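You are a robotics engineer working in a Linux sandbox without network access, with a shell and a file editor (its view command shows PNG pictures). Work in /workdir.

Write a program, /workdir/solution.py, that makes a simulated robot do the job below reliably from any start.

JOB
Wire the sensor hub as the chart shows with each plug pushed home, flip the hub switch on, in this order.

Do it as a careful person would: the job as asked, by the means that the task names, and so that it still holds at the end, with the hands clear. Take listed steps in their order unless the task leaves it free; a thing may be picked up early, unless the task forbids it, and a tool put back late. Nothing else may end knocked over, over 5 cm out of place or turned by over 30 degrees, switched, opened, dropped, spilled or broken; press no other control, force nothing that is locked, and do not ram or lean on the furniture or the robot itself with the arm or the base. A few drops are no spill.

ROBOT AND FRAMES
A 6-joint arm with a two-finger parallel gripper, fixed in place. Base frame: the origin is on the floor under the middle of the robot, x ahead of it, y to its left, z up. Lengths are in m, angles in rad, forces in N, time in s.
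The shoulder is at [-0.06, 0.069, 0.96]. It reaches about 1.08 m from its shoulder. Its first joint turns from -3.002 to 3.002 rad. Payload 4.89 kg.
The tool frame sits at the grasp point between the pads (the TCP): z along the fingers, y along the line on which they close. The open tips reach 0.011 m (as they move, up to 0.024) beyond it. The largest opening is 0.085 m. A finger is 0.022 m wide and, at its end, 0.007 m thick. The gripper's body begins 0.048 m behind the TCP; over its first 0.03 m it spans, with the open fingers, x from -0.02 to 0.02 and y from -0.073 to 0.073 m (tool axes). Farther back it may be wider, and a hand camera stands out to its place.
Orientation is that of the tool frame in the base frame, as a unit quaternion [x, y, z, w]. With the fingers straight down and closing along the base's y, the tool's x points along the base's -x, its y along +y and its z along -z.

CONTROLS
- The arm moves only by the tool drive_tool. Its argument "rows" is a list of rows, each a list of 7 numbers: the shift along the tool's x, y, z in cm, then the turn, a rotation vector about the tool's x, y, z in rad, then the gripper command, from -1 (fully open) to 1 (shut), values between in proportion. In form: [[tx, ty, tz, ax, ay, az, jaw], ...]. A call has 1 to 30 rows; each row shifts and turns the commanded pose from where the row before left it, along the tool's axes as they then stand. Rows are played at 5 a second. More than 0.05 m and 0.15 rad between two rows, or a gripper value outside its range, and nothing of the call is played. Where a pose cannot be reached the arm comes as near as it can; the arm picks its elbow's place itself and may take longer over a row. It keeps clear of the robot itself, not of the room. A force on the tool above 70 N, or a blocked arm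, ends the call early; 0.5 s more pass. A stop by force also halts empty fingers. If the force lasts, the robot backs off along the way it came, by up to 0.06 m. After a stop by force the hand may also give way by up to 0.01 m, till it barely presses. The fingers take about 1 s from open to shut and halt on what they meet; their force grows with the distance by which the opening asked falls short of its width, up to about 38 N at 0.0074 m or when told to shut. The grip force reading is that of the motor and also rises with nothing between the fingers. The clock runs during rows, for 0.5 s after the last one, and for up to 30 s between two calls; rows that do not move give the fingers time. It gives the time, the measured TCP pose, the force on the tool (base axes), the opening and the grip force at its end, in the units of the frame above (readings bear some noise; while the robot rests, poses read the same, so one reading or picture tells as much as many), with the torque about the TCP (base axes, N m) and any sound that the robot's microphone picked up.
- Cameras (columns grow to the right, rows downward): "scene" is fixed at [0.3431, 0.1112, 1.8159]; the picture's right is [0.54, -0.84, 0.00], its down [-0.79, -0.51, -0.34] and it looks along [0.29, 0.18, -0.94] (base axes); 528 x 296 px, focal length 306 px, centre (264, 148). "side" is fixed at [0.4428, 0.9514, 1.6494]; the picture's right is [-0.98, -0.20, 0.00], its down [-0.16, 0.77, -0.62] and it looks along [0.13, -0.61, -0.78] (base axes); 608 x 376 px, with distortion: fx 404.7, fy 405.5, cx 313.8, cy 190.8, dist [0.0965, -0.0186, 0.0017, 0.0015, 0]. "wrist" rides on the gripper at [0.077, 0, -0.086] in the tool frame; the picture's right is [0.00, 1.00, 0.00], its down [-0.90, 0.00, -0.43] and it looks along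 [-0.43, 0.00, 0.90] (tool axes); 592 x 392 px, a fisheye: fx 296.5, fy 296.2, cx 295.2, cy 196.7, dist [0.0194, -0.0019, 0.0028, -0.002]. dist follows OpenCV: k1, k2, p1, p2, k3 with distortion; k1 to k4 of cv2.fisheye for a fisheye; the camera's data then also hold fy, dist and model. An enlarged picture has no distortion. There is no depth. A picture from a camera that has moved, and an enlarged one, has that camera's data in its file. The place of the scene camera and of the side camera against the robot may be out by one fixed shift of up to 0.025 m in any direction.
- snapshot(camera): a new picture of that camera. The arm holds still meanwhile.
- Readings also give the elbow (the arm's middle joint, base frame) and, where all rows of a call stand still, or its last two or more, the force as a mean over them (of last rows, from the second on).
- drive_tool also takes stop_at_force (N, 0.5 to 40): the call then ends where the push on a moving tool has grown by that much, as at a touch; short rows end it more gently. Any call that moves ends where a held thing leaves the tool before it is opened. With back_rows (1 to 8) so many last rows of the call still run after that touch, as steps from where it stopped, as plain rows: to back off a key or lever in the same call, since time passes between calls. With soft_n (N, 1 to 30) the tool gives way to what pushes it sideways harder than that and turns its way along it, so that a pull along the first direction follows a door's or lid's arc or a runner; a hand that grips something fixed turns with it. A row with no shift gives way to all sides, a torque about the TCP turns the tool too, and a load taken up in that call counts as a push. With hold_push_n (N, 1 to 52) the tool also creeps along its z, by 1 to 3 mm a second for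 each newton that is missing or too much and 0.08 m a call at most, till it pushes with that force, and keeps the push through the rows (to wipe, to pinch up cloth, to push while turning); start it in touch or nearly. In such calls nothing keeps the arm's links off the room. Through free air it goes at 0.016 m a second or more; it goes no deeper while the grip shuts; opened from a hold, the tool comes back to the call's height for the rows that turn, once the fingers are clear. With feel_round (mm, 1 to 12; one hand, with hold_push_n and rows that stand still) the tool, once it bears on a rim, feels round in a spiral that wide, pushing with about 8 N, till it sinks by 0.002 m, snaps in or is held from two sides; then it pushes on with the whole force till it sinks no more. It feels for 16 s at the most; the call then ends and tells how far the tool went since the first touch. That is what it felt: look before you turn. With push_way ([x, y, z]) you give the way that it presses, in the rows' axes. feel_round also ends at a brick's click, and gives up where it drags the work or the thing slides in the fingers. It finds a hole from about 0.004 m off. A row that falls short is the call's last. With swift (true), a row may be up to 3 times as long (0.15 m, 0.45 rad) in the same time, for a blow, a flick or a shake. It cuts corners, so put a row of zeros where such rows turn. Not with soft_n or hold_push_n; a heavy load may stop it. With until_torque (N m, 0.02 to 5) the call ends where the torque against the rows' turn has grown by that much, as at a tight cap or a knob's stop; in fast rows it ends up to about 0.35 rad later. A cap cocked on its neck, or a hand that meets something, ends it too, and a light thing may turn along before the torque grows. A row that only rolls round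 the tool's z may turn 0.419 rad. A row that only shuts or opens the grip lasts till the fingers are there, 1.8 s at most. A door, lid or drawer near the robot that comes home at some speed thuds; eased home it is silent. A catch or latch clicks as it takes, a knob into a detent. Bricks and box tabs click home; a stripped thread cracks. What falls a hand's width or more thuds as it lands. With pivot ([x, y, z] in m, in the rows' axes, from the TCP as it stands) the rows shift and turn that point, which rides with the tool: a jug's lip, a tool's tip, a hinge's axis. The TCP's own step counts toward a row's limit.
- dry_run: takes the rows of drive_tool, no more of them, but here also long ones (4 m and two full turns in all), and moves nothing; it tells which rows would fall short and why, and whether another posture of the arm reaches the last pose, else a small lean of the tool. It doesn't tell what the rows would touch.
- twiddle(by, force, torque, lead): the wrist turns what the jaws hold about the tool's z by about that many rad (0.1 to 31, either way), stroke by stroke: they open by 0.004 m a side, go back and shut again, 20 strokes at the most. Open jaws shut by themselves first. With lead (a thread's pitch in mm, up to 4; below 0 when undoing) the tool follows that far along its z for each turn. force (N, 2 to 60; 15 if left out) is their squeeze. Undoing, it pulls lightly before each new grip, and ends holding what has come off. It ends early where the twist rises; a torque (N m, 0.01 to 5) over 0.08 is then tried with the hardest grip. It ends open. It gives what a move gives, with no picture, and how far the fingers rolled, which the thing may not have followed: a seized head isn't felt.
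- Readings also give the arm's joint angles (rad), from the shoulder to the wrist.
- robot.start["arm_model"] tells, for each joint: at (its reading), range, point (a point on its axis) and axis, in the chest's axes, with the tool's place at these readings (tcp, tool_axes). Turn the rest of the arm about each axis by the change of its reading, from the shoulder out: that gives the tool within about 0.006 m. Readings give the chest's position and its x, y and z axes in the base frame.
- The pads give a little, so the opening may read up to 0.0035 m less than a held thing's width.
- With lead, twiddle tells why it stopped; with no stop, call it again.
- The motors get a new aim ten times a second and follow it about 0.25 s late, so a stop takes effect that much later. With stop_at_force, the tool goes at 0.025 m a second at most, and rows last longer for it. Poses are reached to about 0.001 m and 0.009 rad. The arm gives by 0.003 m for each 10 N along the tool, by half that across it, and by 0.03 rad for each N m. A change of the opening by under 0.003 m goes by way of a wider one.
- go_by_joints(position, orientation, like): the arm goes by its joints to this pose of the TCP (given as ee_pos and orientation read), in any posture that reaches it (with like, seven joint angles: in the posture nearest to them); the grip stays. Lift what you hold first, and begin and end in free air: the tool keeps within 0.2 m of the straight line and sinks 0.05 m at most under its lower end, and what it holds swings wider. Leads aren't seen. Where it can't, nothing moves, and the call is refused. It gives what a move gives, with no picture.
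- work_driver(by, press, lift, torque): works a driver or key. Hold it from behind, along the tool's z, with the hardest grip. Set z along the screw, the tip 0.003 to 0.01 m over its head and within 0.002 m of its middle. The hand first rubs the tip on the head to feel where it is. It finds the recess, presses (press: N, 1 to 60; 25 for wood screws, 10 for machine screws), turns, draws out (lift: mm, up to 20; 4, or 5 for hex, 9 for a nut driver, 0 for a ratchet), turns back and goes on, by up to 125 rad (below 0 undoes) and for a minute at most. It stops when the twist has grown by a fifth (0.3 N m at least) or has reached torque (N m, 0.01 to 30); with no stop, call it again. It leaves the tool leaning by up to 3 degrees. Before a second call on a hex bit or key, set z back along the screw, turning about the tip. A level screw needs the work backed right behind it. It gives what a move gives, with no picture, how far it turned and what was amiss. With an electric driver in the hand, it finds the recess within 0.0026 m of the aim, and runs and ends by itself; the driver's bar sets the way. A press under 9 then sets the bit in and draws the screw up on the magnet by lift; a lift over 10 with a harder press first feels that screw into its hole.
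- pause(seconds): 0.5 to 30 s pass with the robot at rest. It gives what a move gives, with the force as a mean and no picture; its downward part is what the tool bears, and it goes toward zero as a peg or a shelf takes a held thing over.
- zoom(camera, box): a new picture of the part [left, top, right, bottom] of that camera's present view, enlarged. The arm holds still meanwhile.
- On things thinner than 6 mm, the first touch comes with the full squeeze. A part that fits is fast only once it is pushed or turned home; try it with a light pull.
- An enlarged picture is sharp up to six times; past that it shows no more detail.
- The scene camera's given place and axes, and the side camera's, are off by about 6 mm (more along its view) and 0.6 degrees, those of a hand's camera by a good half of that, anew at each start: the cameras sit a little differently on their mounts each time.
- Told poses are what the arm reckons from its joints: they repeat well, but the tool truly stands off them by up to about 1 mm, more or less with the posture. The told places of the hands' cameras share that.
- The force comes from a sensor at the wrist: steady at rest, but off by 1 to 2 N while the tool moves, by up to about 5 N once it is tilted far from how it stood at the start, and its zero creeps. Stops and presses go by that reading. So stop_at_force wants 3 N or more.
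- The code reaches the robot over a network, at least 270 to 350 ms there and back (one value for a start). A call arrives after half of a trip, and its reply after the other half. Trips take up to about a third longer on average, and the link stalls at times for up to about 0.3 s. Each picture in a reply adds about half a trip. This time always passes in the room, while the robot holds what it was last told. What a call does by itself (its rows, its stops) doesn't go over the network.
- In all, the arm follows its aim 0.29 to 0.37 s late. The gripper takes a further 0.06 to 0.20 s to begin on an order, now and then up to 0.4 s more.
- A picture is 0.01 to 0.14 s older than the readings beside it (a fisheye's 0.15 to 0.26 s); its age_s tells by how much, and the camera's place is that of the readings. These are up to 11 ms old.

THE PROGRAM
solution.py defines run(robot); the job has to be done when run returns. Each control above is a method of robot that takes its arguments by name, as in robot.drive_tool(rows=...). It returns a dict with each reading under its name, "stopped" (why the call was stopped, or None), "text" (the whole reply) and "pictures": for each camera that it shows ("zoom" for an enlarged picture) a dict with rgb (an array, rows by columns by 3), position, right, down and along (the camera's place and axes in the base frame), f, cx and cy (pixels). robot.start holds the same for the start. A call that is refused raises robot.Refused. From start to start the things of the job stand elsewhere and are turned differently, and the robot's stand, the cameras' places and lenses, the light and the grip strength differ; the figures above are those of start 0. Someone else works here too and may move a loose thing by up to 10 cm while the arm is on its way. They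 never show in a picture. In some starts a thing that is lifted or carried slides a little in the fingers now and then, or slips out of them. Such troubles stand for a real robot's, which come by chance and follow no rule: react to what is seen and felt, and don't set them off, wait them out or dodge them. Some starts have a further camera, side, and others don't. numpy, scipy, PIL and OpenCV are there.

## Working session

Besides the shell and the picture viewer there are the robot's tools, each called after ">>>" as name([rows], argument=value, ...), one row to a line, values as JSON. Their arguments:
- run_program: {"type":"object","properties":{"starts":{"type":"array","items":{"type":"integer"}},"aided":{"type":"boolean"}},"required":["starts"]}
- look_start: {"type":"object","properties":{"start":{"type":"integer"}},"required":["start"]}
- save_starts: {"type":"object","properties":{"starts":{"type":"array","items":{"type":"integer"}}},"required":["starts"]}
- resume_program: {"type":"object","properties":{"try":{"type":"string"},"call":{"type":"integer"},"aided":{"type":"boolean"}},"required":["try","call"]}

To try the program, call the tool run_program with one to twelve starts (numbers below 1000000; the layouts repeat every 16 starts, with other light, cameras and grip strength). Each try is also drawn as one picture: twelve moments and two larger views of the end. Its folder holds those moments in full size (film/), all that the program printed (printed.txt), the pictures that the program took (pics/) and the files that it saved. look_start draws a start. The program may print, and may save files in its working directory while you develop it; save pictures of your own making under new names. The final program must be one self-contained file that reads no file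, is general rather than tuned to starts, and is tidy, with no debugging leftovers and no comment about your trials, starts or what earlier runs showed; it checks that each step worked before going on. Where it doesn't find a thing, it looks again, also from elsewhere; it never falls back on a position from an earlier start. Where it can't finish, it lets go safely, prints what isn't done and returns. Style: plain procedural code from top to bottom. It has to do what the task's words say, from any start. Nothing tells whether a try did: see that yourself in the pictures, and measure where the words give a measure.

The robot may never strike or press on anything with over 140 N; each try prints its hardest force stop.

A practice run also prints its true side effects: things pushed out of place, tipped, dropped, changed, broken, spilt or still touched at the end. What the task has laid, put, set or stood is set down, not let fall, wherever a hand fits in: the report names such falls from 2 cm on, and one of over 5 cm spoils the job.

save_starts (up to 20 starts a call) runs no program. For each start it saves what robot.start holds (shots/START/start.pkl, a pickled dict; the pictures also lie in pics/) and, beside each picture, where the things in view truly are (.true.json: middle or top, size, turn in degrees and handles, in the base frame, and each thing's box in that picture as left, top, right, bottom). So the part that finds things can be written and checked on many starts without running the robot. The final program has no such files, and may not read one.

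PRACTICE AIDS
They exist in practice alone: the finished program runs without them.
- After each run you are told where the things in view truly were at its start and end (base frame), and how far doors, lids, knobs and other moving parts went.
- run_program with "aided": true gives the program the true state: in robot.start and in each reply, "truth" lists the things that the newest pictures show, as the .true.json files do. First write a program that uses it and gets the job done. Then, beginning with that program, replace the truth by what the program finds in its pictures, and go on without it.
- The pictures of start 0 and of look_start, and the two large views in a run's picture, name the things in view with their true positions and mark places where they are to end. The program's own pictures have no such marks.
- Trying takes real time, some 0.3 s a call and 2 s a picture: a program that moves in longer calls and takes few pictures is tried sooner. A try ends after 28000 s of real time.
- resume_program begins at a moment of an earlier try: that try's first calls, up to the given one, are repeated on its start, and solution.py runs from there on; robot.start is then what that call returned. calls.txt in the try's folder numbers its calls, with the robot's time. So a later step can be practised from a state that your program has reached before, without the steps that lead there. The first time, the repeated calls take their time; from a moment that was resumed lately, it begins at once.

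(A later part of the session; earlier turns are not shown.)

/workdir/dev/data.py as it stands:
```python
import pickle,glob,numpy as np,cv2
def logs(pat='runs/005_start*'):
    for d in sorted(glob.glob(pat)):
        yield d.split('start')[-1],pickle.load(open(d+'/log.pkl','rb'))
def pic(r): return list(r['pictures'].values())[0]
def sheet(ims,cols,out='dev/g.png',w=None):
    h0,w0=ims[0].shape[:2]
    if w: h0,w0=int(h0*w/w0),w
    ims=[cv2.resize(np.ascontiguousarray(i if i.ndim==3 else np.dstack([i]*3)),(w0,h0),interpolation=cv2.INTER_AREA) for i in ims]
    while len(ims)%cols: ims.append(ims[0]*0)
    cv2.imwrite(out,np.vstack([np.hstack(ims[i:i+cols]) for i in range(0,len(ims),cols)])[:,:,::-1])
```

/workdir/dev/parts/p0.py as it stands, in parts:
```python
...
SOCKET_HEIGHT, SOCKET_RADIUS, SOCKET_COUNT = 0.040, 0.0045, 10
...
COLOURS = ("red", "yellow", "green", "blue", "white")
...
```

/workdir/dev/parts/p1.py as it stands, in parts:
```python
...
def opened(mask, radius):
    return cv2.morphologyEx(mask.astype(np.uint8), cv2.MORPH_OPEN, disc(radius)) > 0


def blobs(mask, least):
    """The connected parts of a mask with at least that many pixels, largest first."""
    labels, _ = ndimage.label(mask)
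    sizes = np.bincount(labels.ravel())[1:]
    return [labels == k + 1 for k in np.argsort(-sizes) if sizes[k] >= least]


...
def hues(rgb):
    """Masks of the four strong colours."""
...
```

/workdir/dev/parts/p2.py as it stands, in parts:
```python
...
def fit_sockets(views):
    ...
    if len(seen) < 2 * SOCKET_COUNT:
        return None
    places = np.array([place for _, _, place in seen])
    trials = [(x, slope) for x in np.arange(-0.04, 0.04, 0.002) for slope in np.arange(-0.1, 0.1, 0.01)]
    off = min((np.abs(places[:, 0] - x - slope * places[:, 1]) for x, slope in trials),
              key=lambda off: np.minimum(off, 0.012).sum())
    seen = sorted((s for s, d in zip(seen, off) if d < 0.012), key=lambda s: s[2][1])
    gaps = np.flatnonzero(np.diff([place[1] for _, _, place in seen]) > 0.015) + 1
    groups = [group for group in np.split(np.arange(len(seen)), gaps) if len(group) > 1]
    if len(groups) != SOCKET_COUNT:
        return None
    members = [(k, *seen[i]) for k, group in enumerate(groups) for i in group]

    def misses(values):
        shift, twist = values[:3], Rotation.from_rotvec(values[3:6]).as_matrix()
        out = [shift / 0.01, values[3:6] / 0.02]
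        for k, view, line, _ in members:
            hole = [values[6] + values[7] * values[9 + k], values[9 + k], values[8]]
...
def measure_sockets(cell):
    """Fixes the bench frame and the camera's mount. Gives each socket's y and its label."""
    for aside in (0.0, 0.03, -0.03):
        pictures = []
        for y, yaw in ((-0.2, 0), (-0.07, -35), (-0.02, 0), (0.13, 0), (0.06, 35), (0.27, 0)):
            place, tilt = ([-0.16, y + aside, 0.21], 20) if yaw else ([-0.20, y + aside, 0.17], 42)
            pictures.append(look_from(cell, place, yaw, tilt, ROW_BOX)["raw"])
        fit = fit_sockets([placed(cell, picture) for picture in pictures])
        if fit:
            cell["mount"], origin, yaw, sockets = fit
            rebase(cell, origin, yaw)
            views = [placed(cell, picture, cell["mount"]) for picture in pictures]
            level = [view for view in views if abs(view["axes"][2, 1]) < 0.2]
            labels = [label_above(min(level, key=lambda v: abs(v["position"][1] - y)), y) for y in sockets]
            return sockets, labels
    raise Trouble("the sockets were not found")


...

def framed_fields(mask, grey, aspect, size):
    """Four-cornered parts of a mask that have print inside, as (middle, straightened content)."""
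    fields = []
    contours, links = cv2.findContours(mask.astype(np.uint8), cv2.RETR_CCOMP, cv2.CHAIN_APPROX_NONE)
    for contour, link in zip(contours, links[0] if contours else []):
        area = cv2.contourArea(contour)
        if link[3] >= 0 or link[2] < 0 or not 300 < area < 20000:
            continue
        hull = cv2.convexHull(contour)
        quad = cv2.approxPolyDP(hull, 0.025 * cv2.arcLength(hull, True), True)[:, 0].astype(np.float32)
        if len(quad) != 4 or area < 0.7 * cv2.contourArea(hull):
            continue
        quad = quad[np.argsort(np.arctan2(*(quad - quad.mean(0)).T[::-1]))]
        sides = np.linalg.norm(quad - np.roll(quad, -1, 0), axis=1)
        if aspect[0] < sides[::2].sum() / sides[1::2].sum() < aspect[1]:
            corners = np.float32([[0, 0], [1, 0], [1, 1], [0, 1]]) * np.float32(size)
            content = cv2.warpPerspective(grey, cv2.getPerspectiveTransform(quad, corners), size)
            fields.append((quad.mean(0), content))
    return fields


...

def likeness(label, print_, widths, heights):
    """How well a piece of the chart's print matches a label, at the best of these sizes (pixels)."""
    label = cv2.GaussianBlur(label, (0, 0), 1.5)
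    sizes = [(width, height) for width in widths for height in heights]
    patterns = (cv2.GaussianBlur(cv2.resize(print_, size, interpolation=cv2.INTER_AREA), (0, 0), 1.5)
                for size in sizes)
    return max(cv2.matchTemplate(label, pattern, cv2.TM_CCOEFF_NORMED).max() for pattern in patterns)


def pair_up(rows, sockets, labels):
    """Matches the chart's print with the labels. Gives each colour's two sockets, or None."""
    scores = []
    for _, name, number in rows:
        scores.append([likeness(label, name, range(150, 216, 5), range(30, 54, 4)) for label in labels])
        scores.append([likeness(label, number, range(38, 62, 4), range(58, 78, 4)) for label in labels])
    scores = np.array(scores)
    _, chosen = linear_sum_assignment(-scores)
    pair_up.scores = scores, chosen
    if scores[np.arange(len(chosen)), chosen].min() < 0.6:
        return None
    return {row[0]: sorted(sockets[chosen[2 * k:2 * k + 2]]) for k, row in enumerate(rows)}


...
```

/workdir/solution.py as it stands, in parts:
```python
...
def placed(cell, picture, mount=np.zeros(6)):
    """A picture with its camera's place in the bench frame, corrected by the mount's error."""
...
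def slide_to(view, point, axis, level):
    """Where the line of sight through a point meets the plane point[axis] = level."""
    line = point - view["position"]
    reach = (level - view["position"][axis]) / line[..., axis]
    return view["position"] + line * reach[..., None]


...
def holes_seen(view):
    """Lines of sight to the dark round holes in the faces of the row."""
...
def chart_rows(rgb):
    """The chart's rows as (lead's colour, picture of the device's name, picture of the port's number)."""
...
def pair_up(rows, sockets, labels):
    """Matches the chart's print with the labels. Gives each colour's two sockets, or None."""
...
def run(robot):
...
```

```bash
cd /workdir
cat > dev/t5.py <<'E'
import sys; sys.path.insert(0,'dev'); sys.path.insert(0,'.')
from data import *
import solution as S
np.set_printoptions(precision=4,suppress=True,linewidth=200)
ims=[]
for s,l in logs('runs/006_start*'):
    o,A,m,so,lab=l['fine']
    sw=[t for p in l['pics'] for t in p[1] if t['name']=='hub switch'][0]['pivot']
    print(s,len(l['pics']),'rough',l['rough'][0]-[sw[0]-.05,sw[1],.74],np.degrees(l['rough'][1][1,0]).round(1),'fine x,z',(o-[sw[0]-.05,sw[1],.74])[[0,2]],np.degrees(A[1,0]).round(2),'mount',m)
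    print('   dy',(so+o[1]-sw[1]-.065-np.array([-.33,-.25,-.17,-.08,-.04,0,.04,.08,.17,.25]))*1000)
    print('   ',{k:np.round(np.array(v)+o[1]-sw[1]-.065,2).tolist() for k,v in l.get('wiring',{}).items()})
    ch=[p for p in l['pics'] if abs(p[0]['position'][2]-1.16)<.01]
    for p in ch:
        rows=S.chart_rows(p[0]['rgb'][::-1,::-1].copy())
        if rows:
            w=S.pair_up(rows,so,lab); sc,c=S.pair_up.scores
            print('     ',[r[0] for r in rows],sc[np.arange(10),c].round(2),bool(w))
        else: print('      none')
    ims+=[ch[0][0]['rgb'][::-1,::-1]]
sheet(ims,3,'dev/g.png',500)
E
python3 dev/t5.py
```

```text
28 16 rough [-0.0115 -0.0005  0.    ] 1.4 fine x,z [-0.0008 -0.0008] -0.14 mount [ 0.      0.0032  0.0037 -0.004  -0.0004  0.0064]
   dy [-0.9789 -0.9238 -0.9006 -0.9217 -0.904  -0.8698 -0.8301 -0.8251 -0.7487 -0.7438]
    {}
      none
      none
      none
      none
      none
      none
29 18 rough [-0.004  -0.0037  0.    ] 1.9 fine x,z [ 0.0001 -0.0011] -0.12 mount [ 0.0018 -0.0007  0.0035 -0.0006 -0.0029  0.0045]
   dy [-0.5388 -0.6477 -0.7008 -0.7182 -0.8958 -0.8729 -0.849  -0.7756 -0.7321 -0.6715]
    {'green': [-0.04, 0.25], 'yellow': [0.08, 0.17], 'blue': [-0.17, 0.04], 'red': [-0.25, -0.08], 'white': [-0.33, -0.0]}
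      none
      ['green', 'yellow', 'blue', 'red', 'white'] [0.94 0.98 0.96 0.98 0.98 0.97 0.98 0.97 0.95 0.95] True
30 11 rough [-0.0006  0.0017  0.    ] 1.0 fine x,z [-0.0005 -0.0002] -0.0 mount [ 0.0014 -0.0023  0.0079 -0.0005 -0.0061 -0.0034]
   dy [0.3833 0.3899 0.3544 0.4215 0.5107 0.4702 0.4834 0.5354 0.5915 0.6291]
    {'green': [-0.04, 0.25], 'yellow': [0.08, 0.17], 'blue': [-0.17, 0.04], 'red': [-0.25, -0.08], 'white': [-0.33, 0.0]}
      ['green', 'yellow', 'blue', 'red', 'white'] [0.9  0.98 0.95 0.97 0.98 0.97 0.96 0.96 0.96 0.97] True
31 18 rough [-0.0047 -0.0001  0.    ] 0.8 fine x,z [-0.001  -0.0015] -0.01 mount [-0.0003 -0.002  -0.0065 -0.0012  0.0015 -0.001 ]
   dy [-1.053  -0.9873 -0.9529 -0.9117 -1.0884 -1.1048 -1.131  -1.0948 -1.1009 -1.0888]
    {'green': [-0.04, 0.25], 'yellow': [0.08, 0.17], 'blue': [-0.17, 0.04], 'red': [-0.25, -0.08], 'white': [-0.33, -0.0]}
      none
      ['green', 'yellow', 'blue', 'red', 'white'] [0.87 0.99 0.94 0.97 0.97 0.98 0.89 0.98 0.84 0.98] True
34 18 rough [-0.0068  0.0034  0.    ] -0.9 fine x,z [ 0.0004 -0.0002] -0.04 mount [-0.001   0.0016 -0.0025 -0.0018  0.0068 -0.0029]
   dy [-0.4663 -0.3732 -0.2959 -0.2498 -0.0139 -0.0061  0.0464  0.0225  0.0844  0.1721]
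    {'green': [-0.04, 0.25], 'yellow': [0.08, 0.17], 'blue': [-0.17, 0.04], 'red': [-0.25, -0.08], 'white': [-0.33, -0.0]}
      none
      ['green', 'yellow', 'blue', 'red', 'white'] [0.81 0.98 0.87 0.98 0.99 0.97 0.98 0.96 0.84 0.97] True
36 21 rough [-0.0025  0.0002  0.    ] 0.1 fine x,z [0.0003 0.0004] -0.07 mount [ 0.0006 -0.0002  0.001   0.0004  0.0027 -0.0032]
   dy [ 0.0474  0.274   0.154   0.1442 -0.0312  0.0707  0.1292  0.2177  0.1939  0.1949]
    {'green': [-0.04, 0.25], 'yellow': [0.08, 0.17], 'blue': [-0.17, 0.04], 'red': [-0.25, -0.08], 'white': [-0.33, 0.0]}
      none
      none
      none
      none
      ['green', 'yellow', 'blue', 'red', 'white'] [0.85 0.97 0.94 0.98 0.98 0.97 0.98 0.95 0.95 0.96] True
```

View /workdir/dev/g.png

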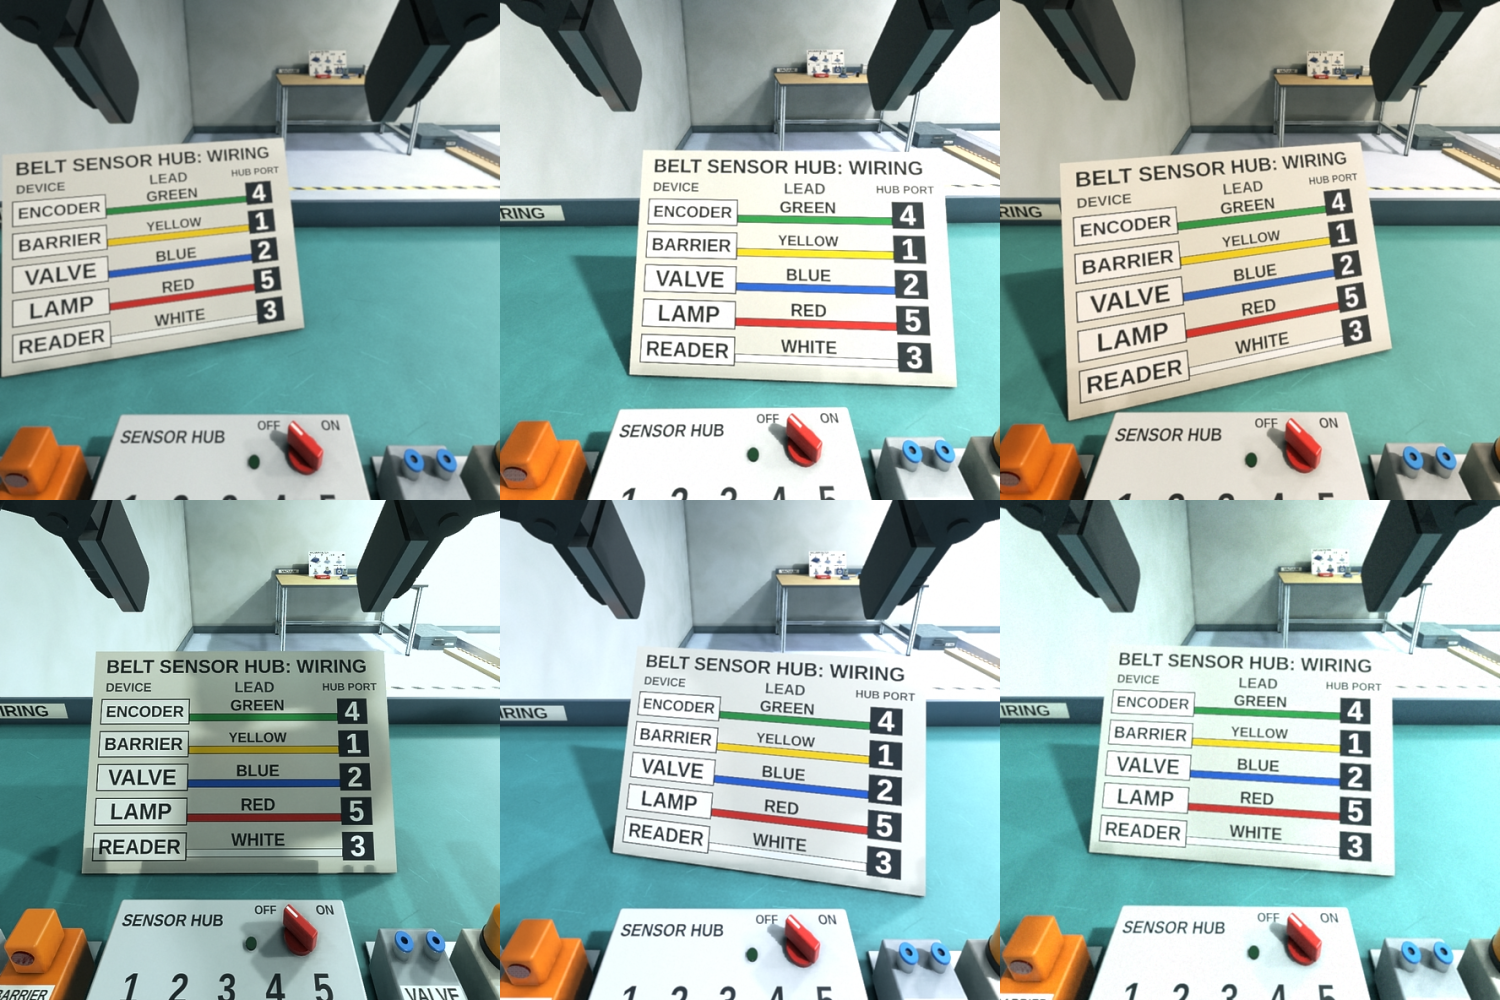

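```bash
cd /workdir; cat > dev/t6.py <<'E'
import sys; sys.path.insert(0,'dev'); sys.path.insert(0,'.')
from data import *
import solution as S
np.set_printoptions(precision=3,suppress=True,linewidth=200)
ims=[]
for s,l in logs('runs/006_start*'):
    print(s)
    for p,t,fr in l['pics'][1:7]:
        v=S.placed(fr,p)
        print('  ',v['position'],[tuple(S.slide_to(v,v['position']+d,2,0.04)[:2].round(3).tolist()) for d in S.holes_seen(v)]) if s in('29','36') else 0
        if s=='29': ims.append(v['rgb'][::-1,::-1])
sheet(ims,3,'dev/g.png',450)
E
python3 dev/t6.py
```

```text
28
29
   [-0.198 -0.199  0.168] [(-0.002, -0.103), (-0.004, -0.183), (-0.006, -0.264)]
   [-0.159 -0.071  0.21 ] [(-0.0, -0.102), (-0.002, -0.183), (-0.005, -0.264)]
   [-0.2  -0.02  0.17] [(0.005, 0.107), (0.004, 0.067), (0.003, 0.027), (0.002, -0.014), (-0.0, -0.104)]
   [-0.199  0.13   0.169] [(0.01, 0.237), (0.007, 0.146), (0.006, 0.106), (0.005, 0.066), (0.004, 0.025), (0.003, -0.015)]
   [-0.16   0.06   0.209] [(0.013, 0.237), (0.01, 0.147), (0.009, 0.106), (0.008, 0.066), (0.007, 0.025)]
   [-0.2    0.271  0.17 ] [(0.013, 0.317), (0.011, 0.236), (0.008, 0.146)]
30
31
34
36
   [-0.198 -0.201  0.171] [(0.004, -0.105), (0.003, -0.186), (0.002, -0.267)]
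   [-0.16  -0.069  0.21 ] [(0.003, -0.106), (0.002, -0.186), (0.001, -0.267)]
   [-0.2   -0.019  0.169] [(0.005, 0.105), (0.004, 0.065), (0.004, 0.024), (0.003, -0.016), (0.002, -0.107)]
   [-0.2    0.13   0.169] [(0.005, 0.235), (0.004, 0.144), (0.004, 0.104), (0.003, 0.063), (0.003, 0.023), (0.002, -0.017)]
   [-0.161  0.061  0.21 ] [(0.005, 0.235), (0.004, 0.144), (0.004, 0.104), (0.004, 0.064), (0.003, 0.023)]
   [-0.201  0.27   0.169] [(0.005, 0.314), (0.004, 0.233), (0.003, 0.143)]
```

View /workdir/dev/g.png

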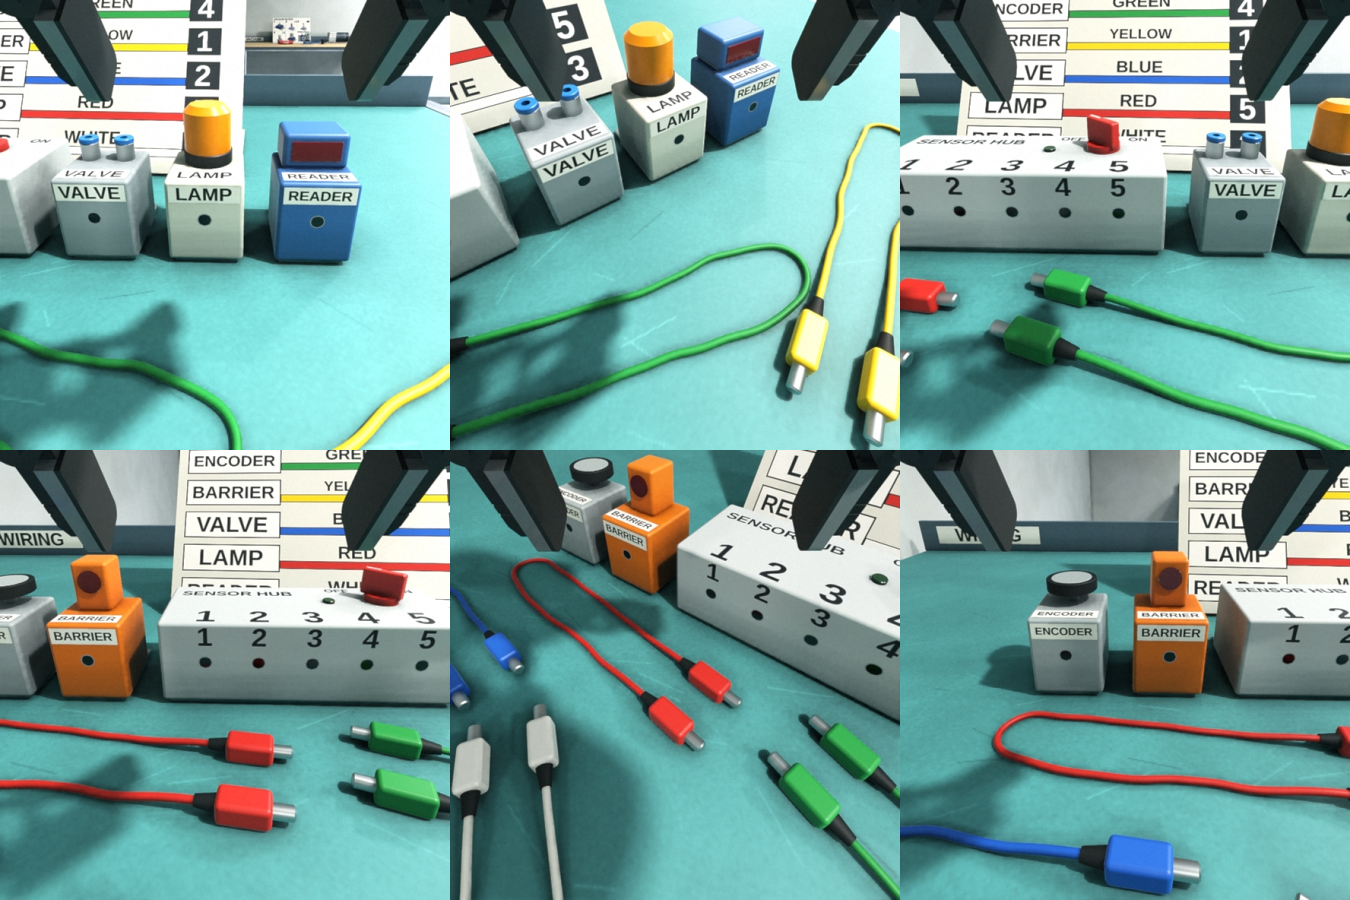

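```bash
cd /workdir; python3 - <<'E'
p='dev/parts/p2.py';s=open(p).read()
s=s.replace("    groups = [group for group in np.split(np.arange(len(seen)), gaps) if len(group) > 1]\n    if len(groups) != SOCKET_COUNT:",
"    groups = np.split(np.arange(len(seen)), gaps)\n    if len(groups) > SOCKET_COUNT:\n        groups = [group for group in groups if len(group) > 1]\n    if len(groups) != SOCKET_COUNT:")
s=s.replace("""    for aside in (0.0, 0.03, -0.03):
        pictures = []
        for y, yaw in ((-0.2, 0), (-0.07, -35), (-0.02, 0), (0.13, 0), (0.06, 35), (0.27, 0)):""","""    pictures = []
    for aside in (0.0, 0.04, -0.04):
        for y, yaw in ((-0.19, 0), (-0.02, -35), (-0.02, 0), (0.11, 0), (0.10, 35), (0.26, 0)):""")
a=s.index("def framed_fields"); b=s.index("def likeness")
s=s[:a]+'''def colour_bars(rgb):
    """The chart's coloured bars from the top down, each as (colour, left end, right end)."""
    bars = []
    for colour, mask in hues(rgb).items():
        for part in blobs(opened(mask, 1), 300):
            pixels = np.argwhere(part)[:, ::-1].astype(float)
            middle = pixels.mean(0)
            spreads, ways = np.linalg.eigh(np.cov(pixels.T))
            way = ways[:, 1] * np.sign(ways[0, 1])
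            if spreads[1] > 60 * spreads[0] and way[0] > 0.8:
                left, right = np.percentile((pixels - middle) @ way, [0.5, 99.5])
                bars.append((colour, middle + left * way, middle + right * way))
                break
    return sorted(bars, key=lambda bar: bar[1][1])


def chart_field(grey, to_picture, row, left, right, size):
    """A field of the chart, straightened. Its sides count in bar lengths from the bars' left end."""
    u, v = np.meshgrid(np.linspace(left, right, size[0]), np.linspace(row - 0.4, row + 0.4, size[1]))
    pixels = cv2.perspectiveTransform(np.dstack([u, v]), to_picture).astype(np.float32)
    return cv2.remap(grey, pixels[..., 0], pixels[..., 1], cv2.INTER_LINEAR)


def trimmed(field):
    """Dark print on a light field, cut to the print's own extent."""
    ink = field < (np.percentile(field, 3) + np.percentile(field, 80)) / 2
    rim = np.ones_like(ink)
    rim[2:-2, 2:-2] = False
    rows, columns = np.nonzero(ink & ~ndimage.binary_propagation(ink & rim, mask=ink))
    if len(rows) < 50:
        return field
    return field[max(rows.min() - 3, 0):rows.max() + 4, max(columns.min() - 3, 0):columns.max() + 4]


def chart_rows(rgb):
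    """The chart's rows as (lead's colour, picture of the device's name, picture of the port's number).

    The white bar doesn't stand out from the paper: its row is the one that completes the column of
    dark number fields.
    """
    bars = colour_bars(rgb)
    if len(bars) != len(COLOURS) - 1:
        return None
    grey = cv2.cvtColor(rgb, cv2.COLOR_RGB2GRAY)
    ends = np.array([end for _, *both in bars for end in both])
    for white in range(len(COLOURS)):
        grid = np.array([(side, row) for row in range(len(COLOURS)) if row != white for side in (0, 1)], float)
        to_picture, _ = cv2.findHomography(grid, ends)
        if to_picture is None or np.abs(cv2.perspectiveTransform(grid[None], to_picture) - ends).max() > 3:
            continue
        names = [chart_field(grey, to_picture, row, -0.60, 0.0, (240, 80)) for row in range(len(COLOURS))]
        numbers = [chart_field(grey, to_picture, row, 1.0, 1.21, (80, 80)) for row in range(len(COLOURS))]
        if all(np.median(number) < 0.6 * np.median(name) for name, number in zip(names, numbers)):
            colours = [bar[0] for bar in bars]
            colours.insert(white, "white")
            return [(colour, trimmed(name), trimmed(255 - number))
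                    for colour, name, number in zip(colours, names, numbers)]
    return None


'''+s[b:]
s=s.replace("range(30, 54, 4)","range(26, 54, 4)").replace(".min() < 0.6:",".min() < 0.7:")
open(p,'w').write(s)
E
cat dev/parts/p0.py dev/parts/p1.py dev/parts/p2.py > dev/S.py
cat > dev/t5.py <<'E'
import sys; sys.path.insert(0,'dev')
from data import *
import S
np.set_printoptions(precision=4,suppress=True,linewidth=200)
ims=[]
def test(rgb,so,lab,show):
    rows=S.chart_rows(rgb[::-1,::-1].copy())
    if rows:
        w=S.pair_up(rows,so,lab); sc,c=S.pair_up.scores
        own=sc[np.arange(10),c]; o=sc.copy(); o[np.arange(10),c]=0
        print('     ',[r[0][0] for r in rows],c,own.min().round(2),(own-o.max(1)).min().round(2),bool(w))
        if show: ims.extend([x for r in rows for x in r[1:]])
    else: print('      none',len(S.colour_bars(rgb[::-1,::-1].copy())))
for s,l in logs('runs/006_start*'):
    o,A,m,so,lab=l['fine']; print(s)
    for i,p in enumerate([p for p in l['pics'] if abs(p[0]['position'][2]-1.16)<.01]): test(p[0]['rgb'],so,lab,i==0)
for s,l in logs():
    print(s,end=''); test(pic(l['chartz'])['rgb'],so,lab,0)
sheet(ims+lab,10,'dev/g.png',130)
E
python3 dev/t5.py
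```

```text
28
      none 4
      ['g', 'y', 'b', 'r', 'w'] [9 4 8 2 6 5 1 3 0 7] 0.51 -0.3 False
      none 4
      none 4
      ['g', 'y', 'b', 'r', 'w'] [9 4 8 2 6 5 1 3 0 7] 0.49 -0.31 False
      none 4
29
      ['g', 'y', 'b', 'r', 'w'] [9 3 8 2 1 4 6 5 0 7] 0.43 -0.33 False
      ['g', 'y', 'b', 'r', 'w'] [9 4 8 2 1 7 3 5 0 6] 0.46 -0.32 False
30
      ['g', 'y', 'b', 'r', 'w'] [9 3 8 2 1 5 6 4 0 7] 0.46 -0.3 False
31
      ['g', 'y', 'b', 'r', 'w'] [9 3 8 1 2 7 5 4 0 6] 0.48 -0.24 False
      ['g', 'y', 'b', 'r', 'w'] [9 3 8 1 2 6 5 4 0 7] 0.51 -0.19 False
34
      ['g', 'y', 'b', 'r', 'w'] [9 4 8 2 1 7 6 5 0 3] 0.47 -0.3 False
      ['g', 'y', 'b', 'r', 'w'] [9 4 8 7 2 1 6 5 0 3] 0.46 -0.29 False
36
      ['g', 'y', 'b', 'r', 'w'] [9 3 8 7 2 4 1 6 0 5] 0.43 -0.34 False
      ['g', 'y', 'b', 'r', 'w'] [9 2 8 7 3 1 6 4 0 5] 0.46 -0.28 False
      ['g', 'y', 'b', 'r', 'w'] [9 2 8 1 6 7 3 4 0 5] 0.47 -0.28 False
      none 4
      ['g', 'y', 'b', 'r', 'w'] [9 2 8 7 6 1 3 4 0 5] 0.45 -0.34 False
16      ['g', 'y', 'b', 'r', 'w'] [9 3 8 2 1 7 4 6 0 5] 0.44 -0.3 False
17      none 4
18      ['g', 'y', 'b', 'r', 'w'] [9 3 8 2 1 4 6 5 0 7] 0.44 -0.3 False
19      ['g', 'y', 'b', 'r', 'w'] [9 0 8 2 1 5 4 6 3 7] 0.27 -0.31 False
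20      ['g', 'y', 'b', 'r', 'w'] [9 4 8 1 2 7 3 6 0 5] 0.43 -0.29 False
21      ['g', 'y', 'b', 'r', 'w'] [9 2 8 1 3 4 6 5 0 7] 0.42 -0.28 False
22      ['g', 'y', 'b', 'r', 'w'] [9 4 8 1 2 7 3 6 0 5] 0.49 -0.3 False
23      ['g', 'y', 'b', 'r', 'w'] [9 3 8 7 2 4 1 6 0 5] 0.42 -0.32 False
24      ['g', 'y', 'b', 'r', 'w'] [9 4 8 2 1 7 3 6 0 5] 0.45 -0.31 False
25      ['g', 'y', 'b', 'r', 'w'] [9 4 8 2 1 7 3 6 0 5] 0.47 -0.33 False
26      ['g', 'y', 'b', 'r', 'w'] [9 4 8 2 1 7 3 6 0 5] 0.45 -0.32 False
27      ['g', 'y', 'b', 'r', 'w'] [9 3 8 2 1 7 6 4 0 5] 0.44 -0.31 False
```

View /workdir/dev/g.png

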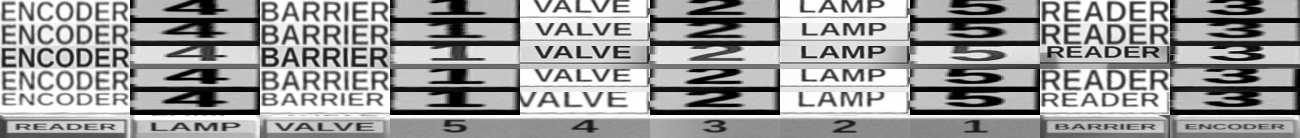

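```bash
cd /workdir; cat > dev/t7.py <<'E'
import sys; sys.path.insert(0,'dev')
from data import *
import S
ims=[]
for s,l in logs('runs/006_start*'):
    rgb=[p for p in l['pics'] if abs(p[0]['position'][2]-1.16)<.01][0][0]['rgb'][::-1,::-1].copy()
    bars=S.colour_bars(rgb); ends=np.array([e for _,*b in bars for e in b]); grid=np.array([(a,r) for r in range(4) for a in (0,1)],float)
    H,_=cv2.findHomography(grid,ends); print(s,(cv2.perspectiveTransform(grid[None],H)[0]-ends).round(1).ravel())
    u,v=np.meshgrid(np.linspace(-.8,1.4,661),np.linspace(-1,5,361)); px=cv2.perspectiveTransform(np.dstack([u,v]),H).astype(np.float32)
    im=cv2.remap(rgb,px[...,0],px[...,1],1)
    for x in (-.6,0,1,1.2): cv2.line(im,(int((x+.8)*300),0),(int((x+.8)*300),360),(255,0,255))
    for y in (-.4,.4,3.6,4.4): cv2.line(im,(0,int((y+1)*60)),(660,int((y+1)*60)),(255,0,255))
    ims.append(im)
sheet(ims[:4],2)
E
python3 dev/t7.py
```

```text
28 [-0.1  0.   0.4  0.   0.3 -0.1 -0.4  0.  -0.4 -0.  -0.3 -0.   0.2  0.
  0.3  0. ]
29 [-0.1 -0.1  0.1 -0.1  0.3  0.  -0.3  0.1 -0.3  0.1  0.3  0.   0.1 -0.1
 -0.  -0. ]
30 [-0.1 -0.   0.1 -0.   0.4  0.  -0.4  0.1 -0.4  0.1  0.5 -0.1  0.1 -0.
 -0.2  0. ]
31 [-0.  -0.1  0.3  0.1  0.   0.  -0.4 -0.   0.   0.3 -0.1 -0.3 -0.  -0.2
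  0.2  0.2]
34 [-0.3  0.1  0.4  0.1  0.3 -0.1 -0.4 -0.1  0.  -0.1 -0.1 -0.2 -0.1  0.1
  0.2  0.1]
36 [-0.3 -0.   0.5  0.   0.4  0.  -0.7 -0.   0.1 -0.   0.1 -0.  -0.2  0.
  0.1  0. ]
```

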